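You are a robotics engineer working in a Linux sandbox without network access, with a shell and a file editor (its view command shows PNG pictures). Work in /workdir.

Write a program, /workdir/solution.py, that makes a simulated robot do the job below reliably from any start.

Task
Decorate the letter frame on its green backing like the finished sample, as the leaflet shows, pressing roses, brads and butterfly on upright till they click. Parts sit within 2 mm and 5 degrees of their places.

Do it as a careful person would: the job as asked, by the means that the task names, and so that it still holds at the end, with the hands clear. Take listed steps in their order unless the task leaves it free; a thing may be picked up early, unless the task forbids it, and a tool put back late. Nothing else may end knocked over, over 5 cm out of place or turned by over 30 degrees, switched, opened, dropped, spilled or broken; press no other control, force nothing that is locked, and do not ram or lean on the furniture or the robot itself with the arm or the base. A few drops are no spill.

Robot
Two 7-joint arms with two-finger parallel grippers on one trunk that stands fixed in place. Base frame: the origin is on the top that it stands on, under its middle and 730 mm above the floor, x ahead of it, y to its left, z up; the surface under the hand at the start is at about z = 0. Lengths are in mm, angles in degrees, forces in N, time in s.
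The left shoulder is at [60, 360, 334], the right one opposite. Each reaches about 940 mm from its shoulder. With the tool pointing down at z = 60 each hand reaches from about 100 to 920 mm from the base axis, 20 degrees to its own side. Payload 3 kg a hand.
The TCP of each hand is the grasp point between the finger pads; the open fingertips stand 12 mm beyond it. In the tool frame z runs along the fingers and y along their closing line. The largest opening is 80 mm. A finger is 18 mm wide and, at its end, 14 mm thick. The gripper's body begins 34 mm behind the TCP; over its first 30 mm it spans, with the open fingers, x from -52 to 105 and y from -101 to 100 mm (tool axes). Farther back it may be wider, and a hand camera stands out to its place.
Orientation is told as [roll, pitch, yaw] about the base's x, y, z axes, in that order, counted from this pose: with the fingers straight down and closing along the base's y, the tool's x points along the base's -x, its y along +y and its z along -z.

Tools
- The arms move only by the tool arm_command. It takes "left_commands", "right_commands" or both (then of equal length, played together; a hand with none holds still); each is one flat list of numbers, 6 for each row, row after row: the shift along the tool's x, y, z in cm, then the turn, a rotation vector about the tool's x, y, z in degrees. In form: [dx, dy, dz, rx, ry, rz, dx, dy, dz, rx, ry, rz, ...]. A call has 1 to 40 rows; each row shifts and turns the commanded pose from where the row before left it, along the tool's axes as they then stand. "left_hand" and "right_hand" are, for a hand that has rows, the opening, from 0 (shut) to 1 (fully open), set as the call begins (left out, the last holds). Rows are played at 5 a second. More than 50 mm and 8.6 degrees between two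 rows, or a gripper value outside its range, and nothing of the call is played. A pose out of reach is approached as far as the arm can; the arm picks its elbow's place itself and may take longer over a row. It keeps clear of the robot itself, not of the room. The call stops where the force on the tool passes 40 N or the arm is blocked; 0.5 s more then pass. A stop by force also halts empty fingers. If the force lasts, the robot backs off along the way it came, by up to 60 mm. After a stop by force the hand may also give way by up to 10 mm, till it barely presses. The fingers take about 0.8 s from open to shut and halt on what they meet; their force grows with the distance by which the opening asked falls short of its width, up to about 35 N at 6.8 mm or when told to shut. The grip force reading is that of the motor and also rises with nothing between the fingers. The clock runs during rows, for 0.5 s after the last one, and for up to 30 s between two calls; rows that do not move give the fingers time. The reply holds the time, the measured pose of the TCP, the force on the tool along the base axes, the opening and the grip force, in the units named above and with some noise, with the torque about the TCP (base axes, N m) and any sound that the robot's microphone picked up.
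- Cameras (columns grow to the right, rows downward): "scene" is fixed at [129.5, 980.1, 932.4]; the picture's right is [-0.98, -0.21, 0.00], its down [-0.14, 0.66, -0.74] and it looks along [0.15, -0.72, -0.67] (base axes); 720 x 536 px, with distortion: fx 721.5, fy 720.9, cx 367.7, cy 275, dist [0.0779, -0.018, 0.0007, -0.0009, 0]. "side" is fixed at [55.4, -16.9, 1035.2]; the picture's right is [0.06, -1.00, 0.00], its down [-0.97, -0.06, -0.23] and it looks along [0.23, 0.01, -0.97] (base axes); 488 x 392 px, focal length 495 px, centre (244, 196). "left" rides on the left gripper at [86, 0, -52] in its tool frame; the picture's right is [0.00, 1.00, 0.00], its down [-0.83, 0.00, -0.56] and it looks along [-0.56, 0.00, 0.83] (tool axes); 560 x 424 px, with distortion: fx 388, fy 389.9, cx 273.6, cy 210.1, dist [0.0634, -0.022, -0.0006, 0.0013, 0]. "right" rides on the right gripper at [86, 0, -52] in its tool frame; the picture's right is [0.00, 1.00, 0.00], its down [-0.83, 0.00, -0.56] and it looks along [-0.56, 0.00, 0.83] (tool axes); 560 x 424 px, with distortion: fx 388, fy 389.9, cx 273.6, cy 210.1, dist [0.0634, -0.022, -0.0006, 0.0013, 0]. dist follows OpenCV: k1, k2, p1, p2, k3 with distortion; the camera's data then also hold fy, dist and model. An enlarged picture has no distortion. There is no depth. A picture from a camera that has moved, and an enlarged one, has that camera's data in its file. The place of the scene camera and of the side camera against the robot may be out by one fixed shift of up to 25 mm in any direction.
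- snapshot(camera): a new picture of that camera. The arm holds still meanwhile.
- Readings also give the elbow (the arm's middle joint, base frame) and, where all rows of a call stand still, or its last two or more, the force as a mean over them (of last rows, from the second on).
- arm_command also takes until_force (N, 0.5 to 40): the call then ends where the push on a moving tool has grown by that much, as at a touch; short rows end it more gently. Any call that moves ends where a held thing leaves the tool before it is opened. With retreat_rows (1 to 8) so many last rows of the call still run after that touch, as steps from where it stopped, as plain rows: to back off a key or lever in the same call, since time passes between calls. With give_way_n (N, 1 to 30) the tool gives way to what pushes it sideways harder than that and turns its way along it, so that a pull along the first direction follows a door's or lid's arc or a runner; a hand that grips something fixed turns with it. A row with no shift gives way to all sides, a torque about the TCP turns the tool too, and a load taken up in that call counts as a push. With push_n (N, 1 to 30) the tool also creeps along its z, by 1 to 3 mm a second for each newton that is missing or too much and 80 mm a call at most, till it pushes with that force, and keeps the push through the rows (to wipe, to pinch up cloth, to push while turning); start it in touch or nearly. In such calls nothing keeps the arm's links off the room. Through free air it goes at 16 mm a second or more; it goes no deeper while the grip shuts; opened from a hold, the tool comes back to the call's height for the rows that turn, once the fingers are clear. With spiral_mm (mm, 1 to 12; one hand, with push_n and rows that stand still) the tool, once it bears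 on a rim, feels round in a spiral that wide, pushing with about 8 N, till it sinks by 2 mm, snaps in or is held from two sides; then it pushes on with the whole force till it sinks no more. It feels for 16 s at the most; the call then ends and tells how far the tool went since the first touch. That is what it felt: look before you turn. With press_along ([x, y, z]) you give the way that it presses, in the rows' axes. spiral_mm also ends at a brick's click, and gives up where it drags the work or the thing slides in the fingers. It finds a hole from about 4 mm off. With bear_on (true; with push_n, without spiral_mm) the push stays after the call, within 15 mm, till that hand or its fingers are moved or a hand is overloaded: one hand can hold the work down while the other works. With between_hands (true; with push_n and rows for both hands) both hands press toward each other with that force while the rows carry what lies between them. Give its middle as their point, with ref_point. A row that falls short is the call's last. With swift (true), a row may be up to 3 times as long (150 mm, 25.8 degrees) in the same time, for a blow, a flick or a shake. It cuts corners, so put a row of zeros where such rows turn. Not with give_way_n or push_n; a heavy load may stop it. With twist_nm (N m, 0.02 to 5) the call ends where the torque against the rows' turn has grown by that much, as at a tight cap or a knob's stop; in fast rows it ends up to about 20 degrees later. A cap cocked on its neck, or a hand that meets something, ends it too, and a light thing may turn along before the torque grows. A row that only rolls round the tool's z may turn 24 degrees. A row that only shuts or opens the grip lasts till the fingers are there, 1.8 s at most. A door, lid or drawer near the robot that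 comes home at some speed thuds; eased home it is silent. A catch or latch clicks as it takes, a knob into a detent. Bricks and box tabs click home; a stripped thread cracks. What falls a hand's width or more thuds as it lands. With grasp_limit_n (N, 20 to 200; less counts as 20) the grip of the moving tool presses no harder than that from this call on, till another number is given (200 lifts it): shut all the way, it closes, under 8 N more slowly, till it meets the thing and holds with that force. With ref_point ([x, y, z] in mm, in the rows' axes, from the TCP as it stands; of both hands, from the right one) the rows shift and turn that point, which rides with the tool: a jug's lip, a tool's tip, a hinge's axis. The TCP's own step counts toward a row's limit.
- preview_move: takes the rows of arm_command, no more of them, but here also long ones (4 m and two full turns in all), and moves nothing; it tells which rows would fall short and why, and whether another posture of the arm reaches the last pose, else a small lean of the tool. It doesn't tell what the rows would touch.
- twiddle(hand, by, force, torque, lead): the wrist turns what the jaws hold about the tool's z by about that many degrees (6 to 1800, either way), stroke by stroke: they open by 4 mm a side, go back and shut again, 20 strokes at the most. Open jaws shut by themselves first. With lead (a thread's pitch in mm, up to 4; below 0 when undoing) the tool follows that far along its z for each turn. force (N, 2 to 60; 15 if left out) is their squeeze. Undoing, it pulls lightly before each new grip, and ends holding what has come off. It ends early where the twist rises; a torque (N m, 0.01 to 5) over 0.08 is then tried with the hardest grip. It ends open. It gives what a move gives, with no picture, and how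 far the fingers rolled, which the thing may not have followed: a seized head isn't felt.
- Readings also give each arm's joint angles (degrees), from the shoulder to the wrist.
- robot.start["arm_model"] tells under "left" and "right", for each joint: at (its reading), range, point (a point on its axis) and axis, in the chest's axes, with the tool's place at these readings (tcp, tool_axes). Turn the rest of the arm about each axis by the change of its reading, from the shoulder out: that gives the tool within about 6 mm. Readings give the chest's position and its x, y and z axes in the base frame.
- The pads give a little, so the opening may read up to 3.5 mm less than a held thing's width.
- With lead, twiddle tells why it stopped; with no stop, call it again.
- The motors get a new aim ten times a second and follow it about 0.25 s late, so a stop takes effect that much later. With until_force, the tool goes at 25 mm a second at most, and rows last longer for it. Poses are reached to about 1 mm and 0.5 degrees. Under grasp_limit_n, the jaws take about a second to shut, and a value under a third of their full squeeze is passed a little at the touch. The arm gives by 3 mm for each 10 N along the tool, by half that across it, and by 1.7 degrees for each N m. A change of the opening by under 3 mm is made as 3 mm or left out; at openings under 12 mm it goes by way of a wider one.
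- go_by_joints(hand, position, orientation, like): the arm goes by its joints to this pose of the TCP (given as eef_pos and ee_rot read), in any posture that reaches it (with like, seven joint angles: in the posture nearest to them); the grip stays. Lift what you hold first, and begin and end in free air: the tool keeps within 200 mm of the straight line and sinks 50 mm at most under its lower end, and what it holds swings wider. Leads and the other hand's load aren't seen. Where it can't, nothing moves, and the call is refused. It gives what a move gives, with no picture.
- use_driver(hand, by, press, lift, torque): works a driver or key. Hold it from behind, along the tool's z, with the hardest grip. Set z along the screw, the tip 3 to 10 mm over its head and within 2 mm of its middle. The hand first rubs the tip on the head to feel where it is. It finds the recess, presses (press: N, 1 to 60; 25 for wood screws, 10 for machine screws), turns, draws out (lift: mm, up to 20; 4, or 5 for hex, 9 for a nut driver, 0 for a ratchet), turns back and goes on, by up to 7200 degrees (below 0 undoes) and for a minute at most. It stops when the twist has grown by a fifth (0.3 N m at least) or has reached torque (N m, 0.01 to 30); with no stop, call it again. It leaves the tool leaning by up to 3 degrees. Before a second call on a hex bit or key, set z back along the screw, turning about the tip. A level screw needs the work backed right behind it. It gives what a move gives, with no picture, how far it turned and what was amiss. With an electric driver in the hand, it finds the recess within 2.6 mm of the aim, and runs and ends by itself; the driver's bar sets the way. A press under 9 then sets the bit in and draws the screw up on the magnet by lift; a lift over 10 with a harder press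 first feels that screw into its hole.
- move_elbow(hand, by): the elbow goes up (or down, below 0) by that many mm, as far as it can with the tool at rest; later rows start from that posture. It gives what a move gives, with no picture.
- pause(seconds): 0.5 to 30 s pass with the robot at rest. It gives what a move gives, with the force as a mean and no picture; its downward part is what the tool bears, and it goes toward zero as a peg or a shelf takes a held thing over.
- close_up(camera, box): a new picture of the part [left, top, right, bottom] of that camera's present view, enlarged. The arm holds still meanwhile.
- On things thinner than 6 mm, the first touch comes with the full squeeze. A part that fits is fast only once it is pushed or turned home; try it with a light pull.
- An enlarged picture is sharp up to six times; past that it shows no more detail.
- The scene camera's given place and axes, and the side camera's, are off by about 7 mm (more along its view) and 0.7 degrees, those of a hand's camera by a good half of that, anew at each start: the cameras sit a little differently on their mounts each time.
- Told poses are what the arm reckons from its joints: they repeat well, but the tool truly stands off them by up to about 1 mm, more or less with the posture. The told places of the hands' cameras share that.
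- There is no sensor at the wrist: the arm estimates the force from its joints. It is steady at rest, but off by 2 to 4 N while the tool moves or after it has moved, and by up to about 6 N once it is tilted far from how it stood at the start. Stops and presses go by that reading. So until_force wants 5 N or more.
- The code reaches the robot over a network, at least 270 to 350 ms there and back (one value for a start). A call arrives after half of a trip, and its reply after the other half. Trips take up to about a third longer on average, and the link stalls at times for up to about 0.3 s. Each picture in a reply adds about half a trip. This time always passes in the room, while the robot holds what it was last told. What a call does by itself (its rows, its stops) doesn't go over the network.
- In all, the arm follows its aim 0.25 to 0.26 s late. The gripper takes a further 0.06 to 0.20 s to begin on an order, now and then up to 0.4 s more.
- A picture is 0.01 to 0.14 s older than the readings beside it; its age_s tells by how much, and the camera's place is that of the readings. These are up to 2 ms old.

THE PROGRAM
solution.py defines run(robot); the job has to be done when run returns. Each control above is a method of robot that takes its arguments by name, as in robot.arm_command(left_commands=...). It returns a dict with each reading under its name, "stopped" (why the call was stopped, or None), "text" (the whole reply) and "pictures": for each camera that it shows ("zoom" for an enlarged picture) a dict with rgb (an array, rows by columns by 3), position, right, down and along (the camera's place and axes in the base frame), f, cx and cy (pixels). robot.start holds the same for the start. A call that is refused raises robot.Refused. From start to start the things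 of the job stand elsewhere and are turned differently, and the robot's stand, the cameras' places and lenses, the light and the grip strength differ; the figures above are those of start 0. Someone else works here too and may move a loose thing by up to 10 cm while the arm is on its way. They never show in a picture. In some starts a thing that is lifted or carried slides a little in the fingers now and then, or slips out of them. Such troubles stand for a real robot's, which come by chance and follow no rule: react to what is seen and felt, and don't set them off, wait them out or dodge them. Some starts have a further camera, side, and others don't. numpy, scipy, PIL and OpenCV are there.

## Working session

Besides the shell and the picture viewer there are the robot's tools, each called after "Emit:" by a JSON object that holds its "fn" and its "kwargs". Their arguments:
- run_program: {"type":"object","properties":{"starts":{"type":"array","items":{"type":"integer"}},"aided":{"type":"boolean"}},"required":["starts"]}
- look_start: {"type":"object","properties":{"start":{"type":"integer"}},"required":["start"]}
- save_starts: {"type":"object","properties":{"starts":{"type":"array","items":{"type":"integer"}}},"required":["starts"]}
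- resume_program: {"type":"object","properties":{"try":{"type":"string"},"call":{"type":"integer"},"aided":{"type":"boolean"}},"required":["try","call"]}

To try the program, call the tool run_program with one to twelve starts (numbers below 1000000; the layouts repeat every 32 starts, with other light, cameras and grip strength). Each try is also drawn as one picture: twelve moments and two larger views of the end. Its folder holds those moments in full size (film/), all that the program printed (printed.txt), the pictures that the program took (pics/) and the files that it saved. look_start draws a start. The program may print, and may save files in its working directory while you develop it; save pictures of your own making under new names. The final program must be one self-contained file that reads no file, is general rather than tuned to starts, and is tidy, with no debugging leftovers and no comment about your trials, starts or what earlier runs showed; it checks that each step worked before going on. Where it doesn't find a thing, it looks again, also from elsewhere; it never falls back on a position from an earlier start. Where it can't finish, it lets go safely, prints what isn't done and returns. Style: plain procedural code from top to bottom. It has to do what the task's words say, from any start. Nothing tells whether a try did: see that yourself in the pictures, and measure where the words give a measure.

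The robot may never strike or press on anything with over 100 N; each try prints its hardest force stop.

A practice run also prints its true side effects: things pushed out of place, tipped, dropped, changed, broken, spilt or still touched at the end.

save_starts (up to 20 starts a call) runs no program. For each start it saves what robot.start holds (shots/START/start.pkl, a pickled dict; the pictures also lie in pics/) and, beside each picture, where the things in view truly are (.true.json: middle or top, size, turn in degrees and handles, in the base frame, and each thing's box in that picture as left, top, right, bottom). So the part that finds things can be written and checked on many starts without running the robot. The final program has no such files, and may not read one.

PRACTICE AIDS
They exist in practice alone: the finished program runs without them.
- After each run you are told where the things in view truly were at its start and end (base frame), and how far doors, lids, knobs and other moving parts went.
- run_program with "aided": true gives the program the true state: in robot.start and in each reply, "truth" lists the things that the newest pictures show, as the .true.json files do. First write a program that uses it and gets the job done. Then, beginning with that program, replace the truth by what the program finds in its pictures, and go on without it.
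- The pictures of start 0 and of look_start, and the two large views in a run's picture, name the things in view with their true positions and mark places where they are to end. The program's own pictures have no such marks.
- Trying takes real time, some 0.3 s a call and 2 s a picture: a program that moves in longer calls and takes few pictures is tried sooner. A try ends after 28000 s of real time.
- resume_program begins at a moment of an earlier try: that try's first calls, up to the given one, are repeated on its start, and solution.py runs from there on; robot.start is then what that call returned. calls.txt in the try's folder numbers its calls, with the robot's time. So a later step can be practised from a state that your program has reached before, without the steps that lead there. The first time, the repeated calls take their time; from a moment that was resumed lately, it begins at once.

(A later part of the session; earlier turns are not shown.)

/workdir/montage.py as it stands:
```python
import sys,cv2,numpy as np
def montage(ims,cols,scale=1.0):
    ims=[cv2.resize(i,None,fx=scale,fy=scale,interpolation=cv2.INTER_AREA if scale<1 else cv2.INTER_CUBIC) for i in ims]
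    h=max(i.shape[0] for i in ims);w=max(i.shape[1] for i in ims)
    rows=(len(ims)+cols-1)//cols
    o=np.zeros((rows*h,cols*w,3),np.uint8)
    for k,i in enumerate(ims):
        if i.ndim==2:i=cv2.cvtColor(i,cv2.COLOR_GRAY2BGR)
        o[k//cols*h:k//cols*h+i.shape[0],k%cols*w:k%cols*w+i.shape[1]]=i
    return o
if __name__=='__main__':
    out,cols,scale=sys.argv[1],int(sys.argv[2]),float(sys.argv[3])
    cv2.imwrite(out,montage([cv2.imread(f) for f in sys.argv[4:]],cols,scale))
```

View /workdir/v/a.png

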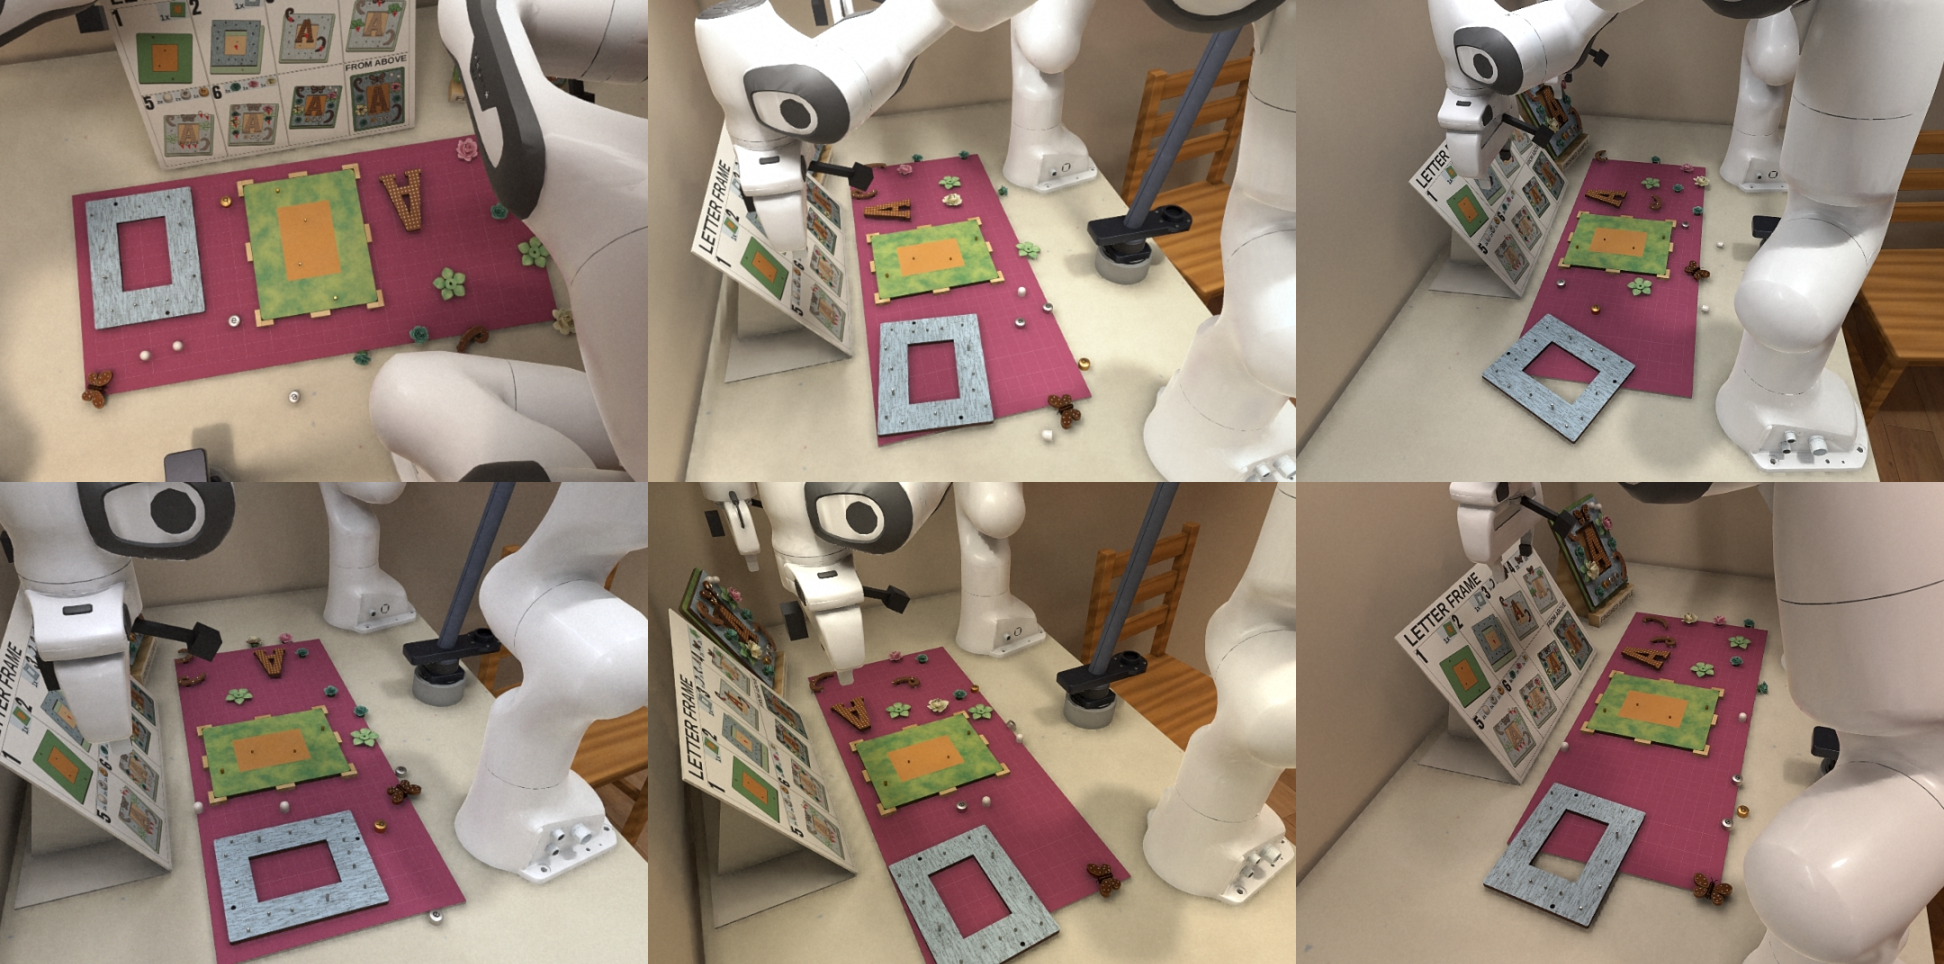

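View /workdir/v/b.png

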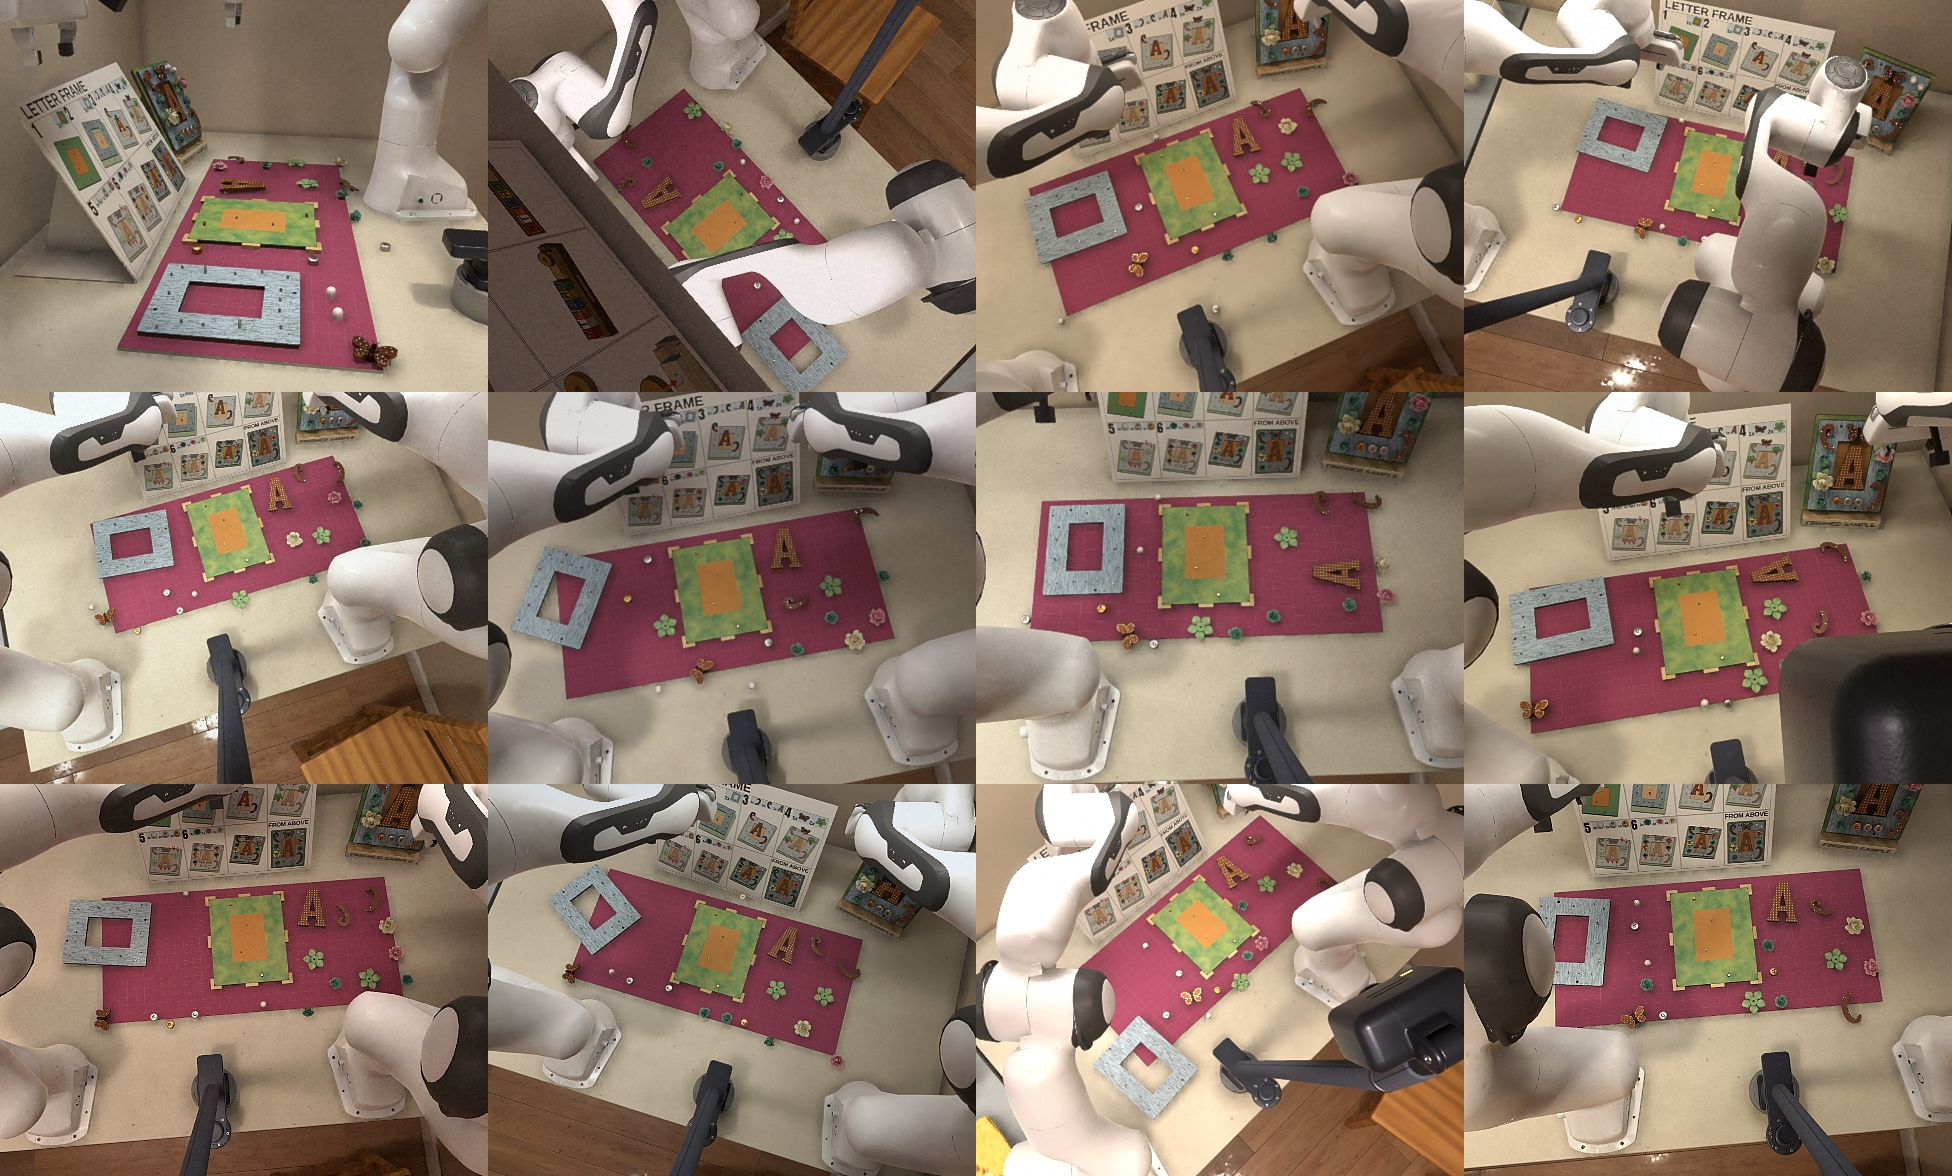

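```bash
cd /workdir; python3 - <<'E'
import json,collections,numpy as np,glob
D=collections.defaultdict(list)
for s in range(32):
    seen={}
    for f in glob.glob(f'shots/{s}/pics/*.true.json'):
        T=json.load(open(f))
        for t in T['things']:
            seen[(t['name'],tuple(t['centre']))]=t
        ks=set(T)-{'things','time_s'}
        if ks: print(s,ks)
    for t in seen.values(): D[t['name']].append((s,t))
    print(s,len(seen),[ (t['name'],t['tilt']) for t in seen.values() if t['tilt']>1])
for n,L in D.items():
    c=np.array([t['centre'] for s,t in L])
    print(n,len(L),c.min(0),c.max(0),set(tuple(t['size']) for s,t in L), set(k for s,t in L for k in t))
    print('   yaw',[int(t['yaw']) for s,t in L][:34])
E
```

```text
0 16 [('curled swirl', 11)]
1 16 [('curled swirl', 25), ('long swirl', 9), ('cream frame rose', 2), ('teal frame rose', 64)]
2 16 [('long swirl', 18), ('leaf collar', 7), ('teal frame rose', 62), ('pearl brad', 98)]
3 16 [('long swirl', 9), ('pearl brad', 98)]
4 16 [('long swirl', 9), ('cream frame rose', 38)]
5 16 [('teal frame rose', 63), ('steel letter brad', 40)]
6 16 [('teal frame rose', 64)]
7 16 [('teal frame rose', 62), ('pearl brad', 167)]
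8 16 [('crackled frame', 2), ('leaf collar', 22)]
9 16 [('long swirl', 9)]
10 16 [('long swirl', 9), ('cream frame rose', 38)]
11 16 [('long swirl', 9), ('teal frame rose', 59), ('teal frame rose', 62)]
12 16 []
13 16 [('curled swirl', 11), ('bronze butterfly', 24), ('pearl brad', 137)]
14 16 [('bronze butterfly', 2)]
15 16 [('curled swirl', 25), ('cream frame rose', 38), ('bronze butterfly', 2)]
16 16 [('pearl brad', 99)]
17 16 [('leaf collar', 7), ('steel letter brad', 24)]
18 16 [('dotted letter', 5), ('long swirl', 9)]
19 16 [('long swirl', 18), ('bronze butterfly', 2)]
20 16 [('long swirl', 9), ('cream frame rose', 38), ('teal frame rose', 62)]
21 16 [('teal frame rose', 62), ('steel letter brad', 34)]
22 16 [('long swirl', 9), ('pearl brad', 98)]
23 16 [('long swirl', 9), ('cream frame rose', 38)]
24 16 [('crackled frame', 3), ('long swirl', 9), ('steel letter brad', 180)]
25 16 [('teal frame rose', 64), ('bronze butterfly', 2)]
26 16 [('leaf collar', 5), ('leaf collar', 6)]
27 16 [('long swirl', 9), ('teal frame rose', 62), ('teal frame rose', 59), ('steel letter brad', 24)]
28 16 [('cream frame rose', 38), ('brass letter brad', 90)]
29 16 [('long swirl', 14)]
30 16 []
31 16 [('teal frame rose', 59), ('pearl brad', 98)]
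crackled frame 32 [173.  50.  15.] [427. 452.  17.] {(164.0, 204.0, 21.0)} {'name', 'tilt', 'size', 'centre', 'yaw', 'box', 'foot_top_z'}
   yaw [-83, -90, -7, 64, -90, -176, 173, -33, 95, -97, 0, 178, -5, -90, 97, -2, -90, 168, -90, -90, -2, -90, -90, -148, 19, -89, -86, -90, 171, -90, -19, -80]
dotted letter 32 [ 154. -392.   10.] [460.  55.  13.] {(68.0, 98.0, 14.0)} {'name', 'tilt', 'size', 'centre', 'yaw', 'box', 'foot_top_z'}
   yaw [-102, 93, -98, -98, -5, 7, -98, -98, -98, -98, -98, -98, -98, 130, -98, 78, -98, -98, 107, -87, -98, -98, -98, 113, -5, -98, -98, -98, -98, -98, -98, -98]
curled swirl 32 [ 158. -489.    5.] [470. -85.  11.] {(34.0, 56.0, 10.0)} {'name', 'tilt', 'size', 'centre', 'yaw', 'box', 'foot_top_z'}
   yaw [145, -161, -114, -9, -94, 48, 81, -78, -42, -52, 69, 95, -78, 100, -74, -170, -78, -78, -121, -148, 93, -78, -78, -78, 82, -78, -66, -78, -88, -78, -78, -78]
long swirl 32 [ 160. -559.    8.] [ 471. -158.   11.] {(35.0, 69.0, 10.0)} {'name', 'tilt', 'size', 'centre', 'yaw', 'foot_top_z'}
   yaw [174, -149, -101, 17, 174, -36, -100, 165, -89, 109, -24, 28, -100, 88, 93, -114, -100, 80, -11, -129, 62, 17, -171, -9, 65, 150, -27, 120, 20, 158, 165, -96]
leaf collar 64 [ 158. -561.    5.] [466. 130.  10.] {(49.0, 51.0, 8.0)} {'name', 'tilt', 'size', 'centre', 'yaw', 'foot_top_z'}
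   yaw [120, -165, -67, 127, -39, -77, 0, -65, 157, 30, -175, 178, -60, -161, -25, 47, -119, 70, 176, -15, 96, 102, -90, -65, -122, -65, -65, 16, -91, -65, 180, 177, -81, 94]
cream frame rose 32 [ 156. -578.   11.] [ 398. -137.   16.] {(36.0, 36.0, 21.0)} {'name', 'tilt', 'size', 'centre', 'yaw', 'foot_top_z'}
   yaw [39, -80, 117, -149, -175, 63, -144, 106, 35, -90, -28, 133, -179, -155, -77, 71, -63, -99, 158, -88, -5, -175, 81, 111, -90, -90, -10, 43, -162, -90, -165, -90]
pink frame rose 32 [ 155. -524.   10.] [461.  27.  16.] {(32.0, 32.0, 19.0)} {'name', 'tilt', 'size', 'centre', 'yaw', 'foot_top_z'}
   yaw [-90, 5, 119, -5, 114, -76, -55, 112, 160, 19, 42, -64, 4, 18, 35, -150, -104, -64, 175, 67, -1, -4, 68, 21, 41, 119, -172, -32, 34, -142, 103, -14]
teal frame rose 96 [ 155. -579.    9.] [480. 251.  15.] {(24.0, 24.0, 17.0)} {'name', 'tilt', 'size', 'centre', 'yaw', 'foot_top_z'}
   yaw [84, -15, 135, -180, 80, -83, 5, -89, -37, -11, -155, -91, 178, -10, 111, -90, 94, -24, -89, 59, -179, 69, -46, -26, -89, 2, 86, -18, 75, -39, -60, -93, 24, -136]
bronze butterfly 32 [156. -66.   7.] [333. 448.  13.] {(55.0, 34.0, 14.0)} {'name', 'tilt', 'size', 'centre', 'yaw', 'foot_top_z'}
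   yaw [80, 159, -82, 138, 18, -97, 172, -179, -116, -64, 72, 145, 167, -58, 179, 60, -56, 138, -76, 170, 110, 158, 38, -63, 24, -30, -15, 62, 175, 168, -164, -16]
brass letter brad 32 [ 155. -272.    6.] [488. 309.  12.] {(18.0, 18.0, 11.0)} {'name', 'tilt', 'size', 'centre', 'yaw', 'foot_top_z'}
   yaw [157, 88, 39, 19, -122, -1, -171, -32, 106, -159, -121, -74, -142, 152, 45, 11, 121, 148, -39, -153, 166, -123, 105, 115, 81, 31, -7, 135, -85, -94, 125, -115]
steel letter brad 64 [  58. -227.    6.] [487. 465.  12.] {(18.0, 18.0, 11.0)} {'name', 'tilt', 'size', 'centre', 'yaw', 'box', 'foot_top_z'}
   yaw [174, -63, 120, -97, 130, -117, 112, 40, 178, -127, -41, -88, -7, -143, -53, 52, -33, -44, -37, 62, 132, -105, 105, -176, -12, -14, 80, -8, -40, 13, -13, 71, 80, 107]
pearl brad 32 [ 128. -170.    7.] [512. 469.  14.] {(14.0, 14.0, 15.0)} {'name', 'tilt', 'size', 'centre', 'yaw', 'box', 'foot_top_z'}
   yaw [-19, -115, -108, -119, 31, 63, 78, -160, -3, 101, -140, -150, 161, -119, -87, 62, -9, -86, 159, -80, 143, 3, 80, -52, 76, -2, 37, -16, -131, 20, -149, -100]
```

```bash
cd /workdir; cat > xlib.py <<'E'
import numpy as np, cv2, pickle, time, os
from scipy.spatial.transform import Rotation as Rot
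R0=np.diag([-1.,1.,-1.])
def rpy2R(r): return Rot.from_euler('xyz',r,degrees=True).as_matrix()@R0
def R2rpy(R): return Rot.from_matrix(R@R0).as_euler('xyz',degrees=True)
class X:
    def __init__(s,robot):
        s.r=robot; s.last=robot.start; s.n=0; s.log=[]
    def pose(s,h): return np.array(s.last[h+'_eef_pos'],float), rpy2R(s.last[h+'_ee_rot'])
    def rows(s,p0,Ra,p1,Rb,step=45,ang=8,nmin=1):
        rv=Rot.from_matrix(Ra.T@Rb).as_rotvec(degrees=True)
        n=int(max(nmin,np.ceil(np.linalg.norm(p1-p0)/step),np.ceil(np.linalg.norm(rv)/ang)))
        out=[];R=Ra;dR=Rot.from_rotvec(rv/n,degrees=True).as_matrix()
        for i in range(n):
            out.append(list(R.T@(p1-p0)/n/10)+list(rv/n)); R=R@dR
        return out
    def cmd(s,h,rows,op=None,**k):
        for i in range(0,len(rows),40):
            a={h+'_commands':[float(v) for r in rows[i:i+40] for v in r]}
            if op is not None: a[h+'_hand']=float(np.clip(op/80,0,1))
            s.last=s.r.arm_command(**a,**k)
            if s.last['stopped']: print('STOPPED',s.last['stopped']); break
        return s.last
    def move(s,h,p,rpy=None,op=None,step=45,hold=0,**k):
        p0,Ra=s.pose(h); Rb=Ra if rpy is None else (rpy2R(rpy) if np.ndim(rpy)==1 else rpy)
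        r=s.cmd(h,s.rows(p0,Ra,np.array(p,float),Rb,step)+[[0]*6]*hold,op,**k)
        print('t',r['t'],h,'goal',np.round(p,1),np.round(R2rpy(Rb),1),'got',r[h+'_eef_pos'],r[h+'_ee_rot'],'F',r[h+'_wrist_force'],'op',r[h+'_opening'],r[h+'_finger_force'],'J',np.round(r[h+'_joint angles']).astype(int).tolist())
        return r
    def keep(s,r,name):
        for c,p in r['pictures'].items():
            d=dict(p); d['read']={k:v for k,v in r.items() if k!='pictures'}
            pickle.dump(d,open(f'{name}.pkl','wb'))
            cv2.imwrite(f'{name}.png',p['rgb'][:,:,::-1])
        return d
    def snap(s,c,name):
        r=s.r.snapshot(camera=c); return s.keep(r,name)
    def zoom(s,c,box,name):
        r=s.r.close_up(camera=c,box=[float(b) for b in box]); return s.keep(r,name)
E
cat > run1.py <<'E'
def run(robot):
    x=X(robot)
    print(os.getcwd(), os.listdir('.'), [a for a in dir(robot) if a[0]!='_'])
    t=time.time()
    r=x.move('left',[480,200,330],[0,0,0]); print(list(r), list(r.get('pictures',{})), time.time()-t); print(r['text'])
    r=x.move('left',[330,60,250],[0,-25,0]); print(time.time()-t)
    d=x.snap('left','leaflet'); print({k:(v if k not in('rgb','read') else None) for k,v in d.items()}, d['rgb'].shape, time.time()-t); print(d['read']['text'])
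    for i,b in enumerate([[0,0,280,212],[280,0,560,212],[0,212,280,424],[280,212,560,424]]):
        d=x.zoom('left',b,f'leaflet_z{i}'); print({k:(v if k not in('rgb','read') else None) for k,v in d.items()}, d['rgb'].shape, time.time()-t)
    print(d['read']['text'])
    r=x.move('left',[330,260,300],[0,0,0])
    r=x.move('right',[430,-340,260],[0,-25,-10])
    x.snap('right','sample')
    d=x.zoom('side',[160,0,380,110],'side_leaf'); print(d['rgb'].shape)
    d=x.zoom('side',[200,100,290,230],'side_back'); print(d['rgb'].shape)
    d=x.zoom('side',[60,70,160,190],'side_frame'); print(d['rgb'].shape)
E
cat xlib.py run1.py > solution.py
```

```text
(no output)
```

Emit:
{"fn": "run_program", "kwargs": {"starts": [0]}}

```text
start 0: the program ran to its end; ended at 11 s after 13 calls; force stops 0; side effects: none; picture: runs/003_start0/film.png
truly, at the start (base frame, mm): crackled frame middle [427.0, 317.0, 17.0], turned -83.0 degrees; dotted letter middle [441.0, -170.0, 13.0], turned -102.0 degrees; curled swirl middle [195.0, -358.0, 8.0], turned 145.0 degrees; long swirl middle [442.0, -316.0, 11.0], turned 174.0 degrees; leaf collar middle [339.0, -172.0, 10.0], turned 120.0 degrees; leaf collar middle [365.0, -266.0, 10.0], turned -165.0 degrees; cream frame rose middle [343.0, -358.0, 16.0], turned 39.0 degrees; pink frame rose middle [275.0, -325.0, 16.0], turned -90.0 degrees; teal frame rose middle [213.0, -116.0, 15.0], turned 84.0 degrees; teal frame rose middle [268.0, -154.0, 15.0], turned -15.0 degrees; teal frame rose middle [157.0, -256.0, 9.0], turned 135.0 degrees; bronze butterfly middle [333.0, 165.0, 13.0], turned 80.0 degrees; brass letter brad middle [292.0, 273.0, 12.0], turned 157.0 degrees; steel letter brad middle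 [258.0, 118.0, 12.0], turned 174.0 degrees; steel letter brad middle [160.0, 29.0, 6.0], turned -63.0 degrees; pearl brad middle [231.0, 176.0, 14.0], turned -19.0 degrees
truly, at the end (base frame, mm): crackled frame middle [427.0, 317.0, 17.0], turned -83.0 degrees; dotted letter middle [441.0, -170.0, 13.0], turned -102.0 degrees; curled swirl middle [195.0, -358.0, 8.0], turned 145.0 degrees; long swirl middle [442.0, -316.0, 11.0], turned 174.0 degrees; leaf collar middle [339.0, -172.0, 10.0], turned 120.0 degrees; leaf collar middle [365.0, -266.0, 10.0], turned -165.0 degrees; cream frame rose middle [343.0, -358.0, 16.0], turned 39.0 degrees; pink frame rose middle [275.0, -325.0, 16.0], turned -90.0 degrees; teal frame rose middle [213.0, -116.0, 15.0], turned 84.0 degrees; teal frame rose middle [268.0, -154.0, 15.0], turned -15.0 degrees; teal frame rose middle [157.0, -256.0, 9.0], turned 135.0 degrees; bronze butterfly middle [333.0, 165.0, 13.0], turned 80.0 degrees; brass letter brad middle [292.0, 273.0, 12.0], turned 157.0 degrees; steel letter brad middle [258.0, 118.0, 12.0], turned 174.0 degrees; steel letter brad middle [160.0, 29.0, 6.0], turned -63.0 degrees; pearl brad middle [231.0, 176.0, 14.0], turned -19.0 degrees
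.0, 0.0, 0.0]
right_wrist_force: [1.5, 0.2, 0.4]
right_ft_torque: [-0.04, 0.14, 0.04]
right_opening: 80.0
right_finger_force: 0.1
right_joint angles: [1.3, -0.7, 0.7, 122.5, 0.0, 58.2, 2.0]
right_elbow: [139.0, -357.0, 651.0]
left joints allow a turn about the tool's z of: [240.0, -100.0]
chest position: [-0.0, -0.2, 334.1]
chest axes: [[1.0, 0.0, 0.0], [0.0, 1.0, 0.0], [0.0, 0.0, 1.0]]
t 3.1 left goal [330  60 250] [  0. -25.   0.] got [329.7, 59.4, 250.5] [0.0, -24.9, -0.1] F [-0.3, -0.5, 3.2] op 80.0 0.1 J [18, -29, 37, 162, -7, 26, 60]
1.8176391124725342
{'position': array([230. ,  60.2, 261.3]), 'right': array([ 0.    ,  1.    , -0.0051]), 'down': array([0.5147, 0.0044, 0.8573]), 'along': array([ 0.8573, -0.0026, -0.5147]), 'f': 388.0, 'cx': 273.6, 'cy': 210.1, 'fy': 389.9, 'dist': array([ 0.0634, -0.022 , -0.0006,  0.0013,  0.    ]), 'model': 'radial', 'age_s': 0.042, 'rgb': None, 'read': None} (424, 560, 3) 2.48470401763916
taken
{'position': array([230.1,  60.2, 261.4]), 'right': array([ 2.e-04,  1.e+00, -5.e-03]), 'down': array([0.515 , 0.0042, 0.8572]), 'along': array([ 0.8572, -0.0027, -0.515 ]), 'f': 785.2, 'cx': 544.2, 'cy': 415.8, 'age_s': 0.031, 'rgb': None, 'read': None} (420, 560, 3) 3.105149984359741
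{'position': array([230.2,  60.2, 261.4]), 'right': array([ 2.0e-04,  1.0e+00, -4.9e-03]), 'down': array([0.5149, 0.0042, 0.8572]), 'along': array([ 0.8572, -0.0027, -0.5149]), 'f': 785.2, 'cx': -7.7, 'cy': 415.8, 'age_s': 0.02, 'rgb': None, 'read': None} (420, 560, 3) 3.6959447860717773
{'position': array([230.2,  60.2, 261.4]), 'right': array([ 1.0e-04,  1.0e+00, -4.9e-03]), 'down': array([0.5149, 0.0042, 0.8572]), 'along': array([ 0.8572, -0.0026, -0.5149]), 'f': 784.9, 'cx': 544.1, 'cy': -4.0, 'age_s': 0.029, 'rgb': None, 'read': None} (420, 560, 3) 4.266665697097778
{'position': array([230.2,  60.2, 261.4]), 'right': array([ 2.0e-04,  1.0e+00, -4.9e-03]), 'down': array([0.5149, 0.0041, 0.8572]), 'along': array([ 0.8572, -0.0027, -0.5149]), 'f': 784.9, 'cx': -7.4, 'cy': -4.0, 'age_s': 0.038, 'rgb': None, 'read': None} (420, 560, 3) 4.827565908432007
2.02 times; it has an f, cx and cy of its own
t 7.5 left goal [330 260 300] [0. 0. 0.] got [329.6, 260.6, 300.5] [-0.4, 0.1, 0.2] F [0.0, -1.4, 0.5] op 80.0 0.1 J [21, -48, -1, 165, 0, 63, 21]
t 9.2 right goal [ 430 -340  260] [  0. -25. -10.] got [429.4, -340.4, 260.4] [0.3, -25.4, -10.3] F [1.3, -1.2, 1.6] op 80.0 0.0 J [-2, -36, 7, 173, -6, 18, 20]
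(392, 488, 3)
(392, 488, 3)
(392, 488, 3)
```

```bash
cd /workdir; ls -R runs/003_start0; cat runs/003_start0/printed.txt | head -60; cat runs/003_start0/calls.txt | cut -c1-300
```

```text
runs/003_start0:
calls.txt
film
film.png
leaflet.pkl
leaflet.png
leaflet_z0.pkl
leaflet_z0.png
leaflet_z1.pkl
leaflet_z1.png
leaflet_z2.pkl
leaflet_z2.png
leaflet_z3.pkl
leaflet_z3.png
pics
printed.txt
sample.pkl
sample.png
side_back.pkl
side_back.png
side_frame.pkl
side_frame.png
side_leaf.pkl
side_leaf.png
solution.py

runs/003_start0/film:
00_0s.png
01_0s.png
02_6s.png
03_6s.png
04_6s.png
05_6s.png
06_11s.png
07_11s.png
08_11s.png
09_11s.png
10_11s.png
11_11s.png

runs/003_start0/pics:
000_left.json
000_left.png
000_right.json
000_right.png
000_scene.json
000_scene.png
000_side.json
000_side.png
003_left.json
003_left.png
004_zoom.json
004_zoom.png
005_zoom.json
005_zoom.png
006_zoom.json
006_zoom.png
007_zoom.json
007_zoom.png
011_right.json
011_right.png
012_zoom.json
012_zoom.png
013_zoom.json
013_zoom.png
015_zoom.json
015_zoom.png
/workdir/runs/003_start0 ['.link', 'solution.py', 'printed.txt', 'pics'] ['Refused', 'start']
t 1.1 left goal [480 200 330] [0. 0. 0.] got [479.4, 200.0, 329.7] [0.0, -0.2, 0.0] F [1.2, -1.1, 2.0] op 80.0 0.0 J [15, -17, 5, 137, 2, 59, 20]
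['stopped', 'text', 't', 'left_eef_pos', 'left_ee_rot', 'left_wrist_force', 'left_ft_torque', 'left_opening', 'left_finger_force', 'left_joint angles', 'left_elbow', 'right_eef_pos', 'right_ee_rot', 'right_wrist_force', 'right_ft_torque', 'right_opening', 'right_finger_force', 'right_joint angles', 'right_elbow', "left joints allow a turn about the tool's z of", 'chest position', 'chest axes', 'pictures'] [] 0.6978757381439209
t: 1.1
left_eef_pos: [479.4, 200.0, 329.7]
left_ee_rot: [0.0, -0.2, 0.0]
left_wrist_force: [1.2, -1.1, 2.0]
left_ft_torque: [0.17, -0.04, -0.11]
left_opening: 80.0
left_finger_force: 0.0
left_joint angles: [15.4, -16.9, 5.2, 137.4, 1.7, 59.3, 19.5]
left_elbow: [45.1, 355.9, 660.2]
right_eef_pos: [596.2, -340.5, 311.7]
right_ee_rot: [0.0, 0.0, 0.0]
right_wrist_force: [1.5, 0.2, 0.4]
right_ft_torque: [-0.04, 0.14, 0.04]
right_opening: 80.0
right_finger_force: 0.1
right_joint angles: [1.3, -0.7, 0.7, 122.5, 0.0, 58.2, 2.0]
right_elbow: [139.0, -357.0, 651.0]
left joints allow a turn about the tool's z of: [240.0, -100.0]
chest position: [-0.0, -0.2, 334.1]
chest axes: [[1.0, 0.0, 0.0], [0.0, 1.0, 0.0], [0.0, 0.0, 1.0]]
t 3.1 left goal [330  60 250] [  0. -25.   0.] got [329.7, 59.4, 250.5] [0.0, -24.9, -0.1] F [-0.3, -0.5, 3.2] op 80.0 0.1 J [18, -29, 37, 162, -7, 26, 60]
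1.8176391124725342
{'position': array([230. ,  60.2, 261.3]), 'right': array([ 0.    ,  1.    , -0.0051]), 'down': array([0.5147, 0.0044, 0.8573]), 'along': array([ 0.8573, -0.0026, -0.5147]), 'f': 388.0, 'cx': 273.6, 'cy': 210.1, 'fy': 389.9, 'dist': array([ 0.0634, -0.022 , -0.0006,  0.0013,  0.    ]), 'model': 'radial', 'age_s': 0.042, 'rgb': None, 'read': None} (424, 560, 3) 2.48470401763916
taken
{'position': array([230.1,  60.2, 261.4]), 'right': array([ 2.e-04,  1.e+00, -5.e-03]), 'down': array([0.515 , 0.0042, 0.8572]), 'along': array([ 0.8572, -0.0027, -0.515 ]), 'f': 785.2, 'cx': 544.2, 'cy': 415.8, 'age_s': 0.031, 'rgb': None, 'read': None} (420, 560, 3) 3.105149984359741
{'position': array([230.2,  60.2, 261.4]), 'right': array([ 2.0e-04,  1.0e+00, -4.9e-03]), 'down': array([0.5149, 0.0042, 0.8572]), 'along': array([ 0.8572, -0.0027, -0.5149]), 'f': 785.2, 'cx': -7.7, 'cy': 415.8, 'age_s': 0.02, 'rgb': None, 'read': None} (420, 560, 3) 3.6959447860717773
{'position': array([230.2,  60.2, 261.4]), 'right': array([ 1.0e-04,  1.0e+00, -4.9e-03]), 'down': array([0.5149, 0.0042, 0.8572]), 'along': array([ 0.8572, -0.0026, -0.5149]), 'f': 784.9, 'cx': 544.1, 'cy': -4.0, 'age_s': 0.029, 'rgb': None, 'read': None} (420, 560, 3) 4.266665697097778
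{'position': array([230.2,  60.2, 261.4]), 'right': array([ 2.0e-04,  1.0e+00, -4.9e-03]), 'down': array([0.5149, 0.0041, 0.8572]), 'along': array([ 0.8572, -0.0027, -0.5149]), 'f': 784.9, 'cx': -7.4, 'cy': -4.0, 'age_s': 0.038, 'rgb': None, 'read': None} (420, 560, 3) 4.827565908432007
2.02 times; it has an f, cx and cy of its own
t 7.5 left goal [330 260 300] [0. 0. 0.] got [329.6, 260.6, 300.5] [-0.4, 0.1, 0.2] F [0.0, -1.4, 0.5] op 80.0 0.1 J [21, -48, -1, 165, 0, 63, 21]
t 9.2 right goal [ 430 -340  260] [  0. -25. -10.] got [429.4, -340.4, 260.4] [0.3, -25.4, -10.3] F [1.3, -1.2, 1.6] op 80.0 0.0 J [-2, -36, 7, 173, -6, 18, 20]
(392, 488, 3)
(392, 488, 3)
(392, 488, 3)
1 1.1 s arm_command
2 3.1 s arm_command
3 3.4 s snapshot
4 3.9 s close_up
5 4.5 s close_up
6 5.0 s close_up
7 5.5 s close_up
8 7.5 s arm_command
9 9.2 s arm_command
10 9.6 s snapshot
11 10.1 s close_up
12 10.6 s close_up
13 11.1 s close_up
```

```bash
cd /workdir; python3 - <<'E'
import cv2
from montage import montage
d='runs/003_start0/'
im=[cv2.rotate(cv2.imread(d+f'leaflet_z{i}.png'),cv2.ROTATE_180) for i in (3,2,1,0)]
cv2.imwrite('v/a.png',montage(im,2,1.5))
im=[cv2.rotate(cv2.imread(d+'sample.png'),cv2.ROTATE_180)]+[cv2.imread(d+f'side_{n}.png') for n in('leaf','back','frame')]
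cv2.imwrite('v/b.png',montage(im,2,1.5))
E
```

```text
(no output)
```

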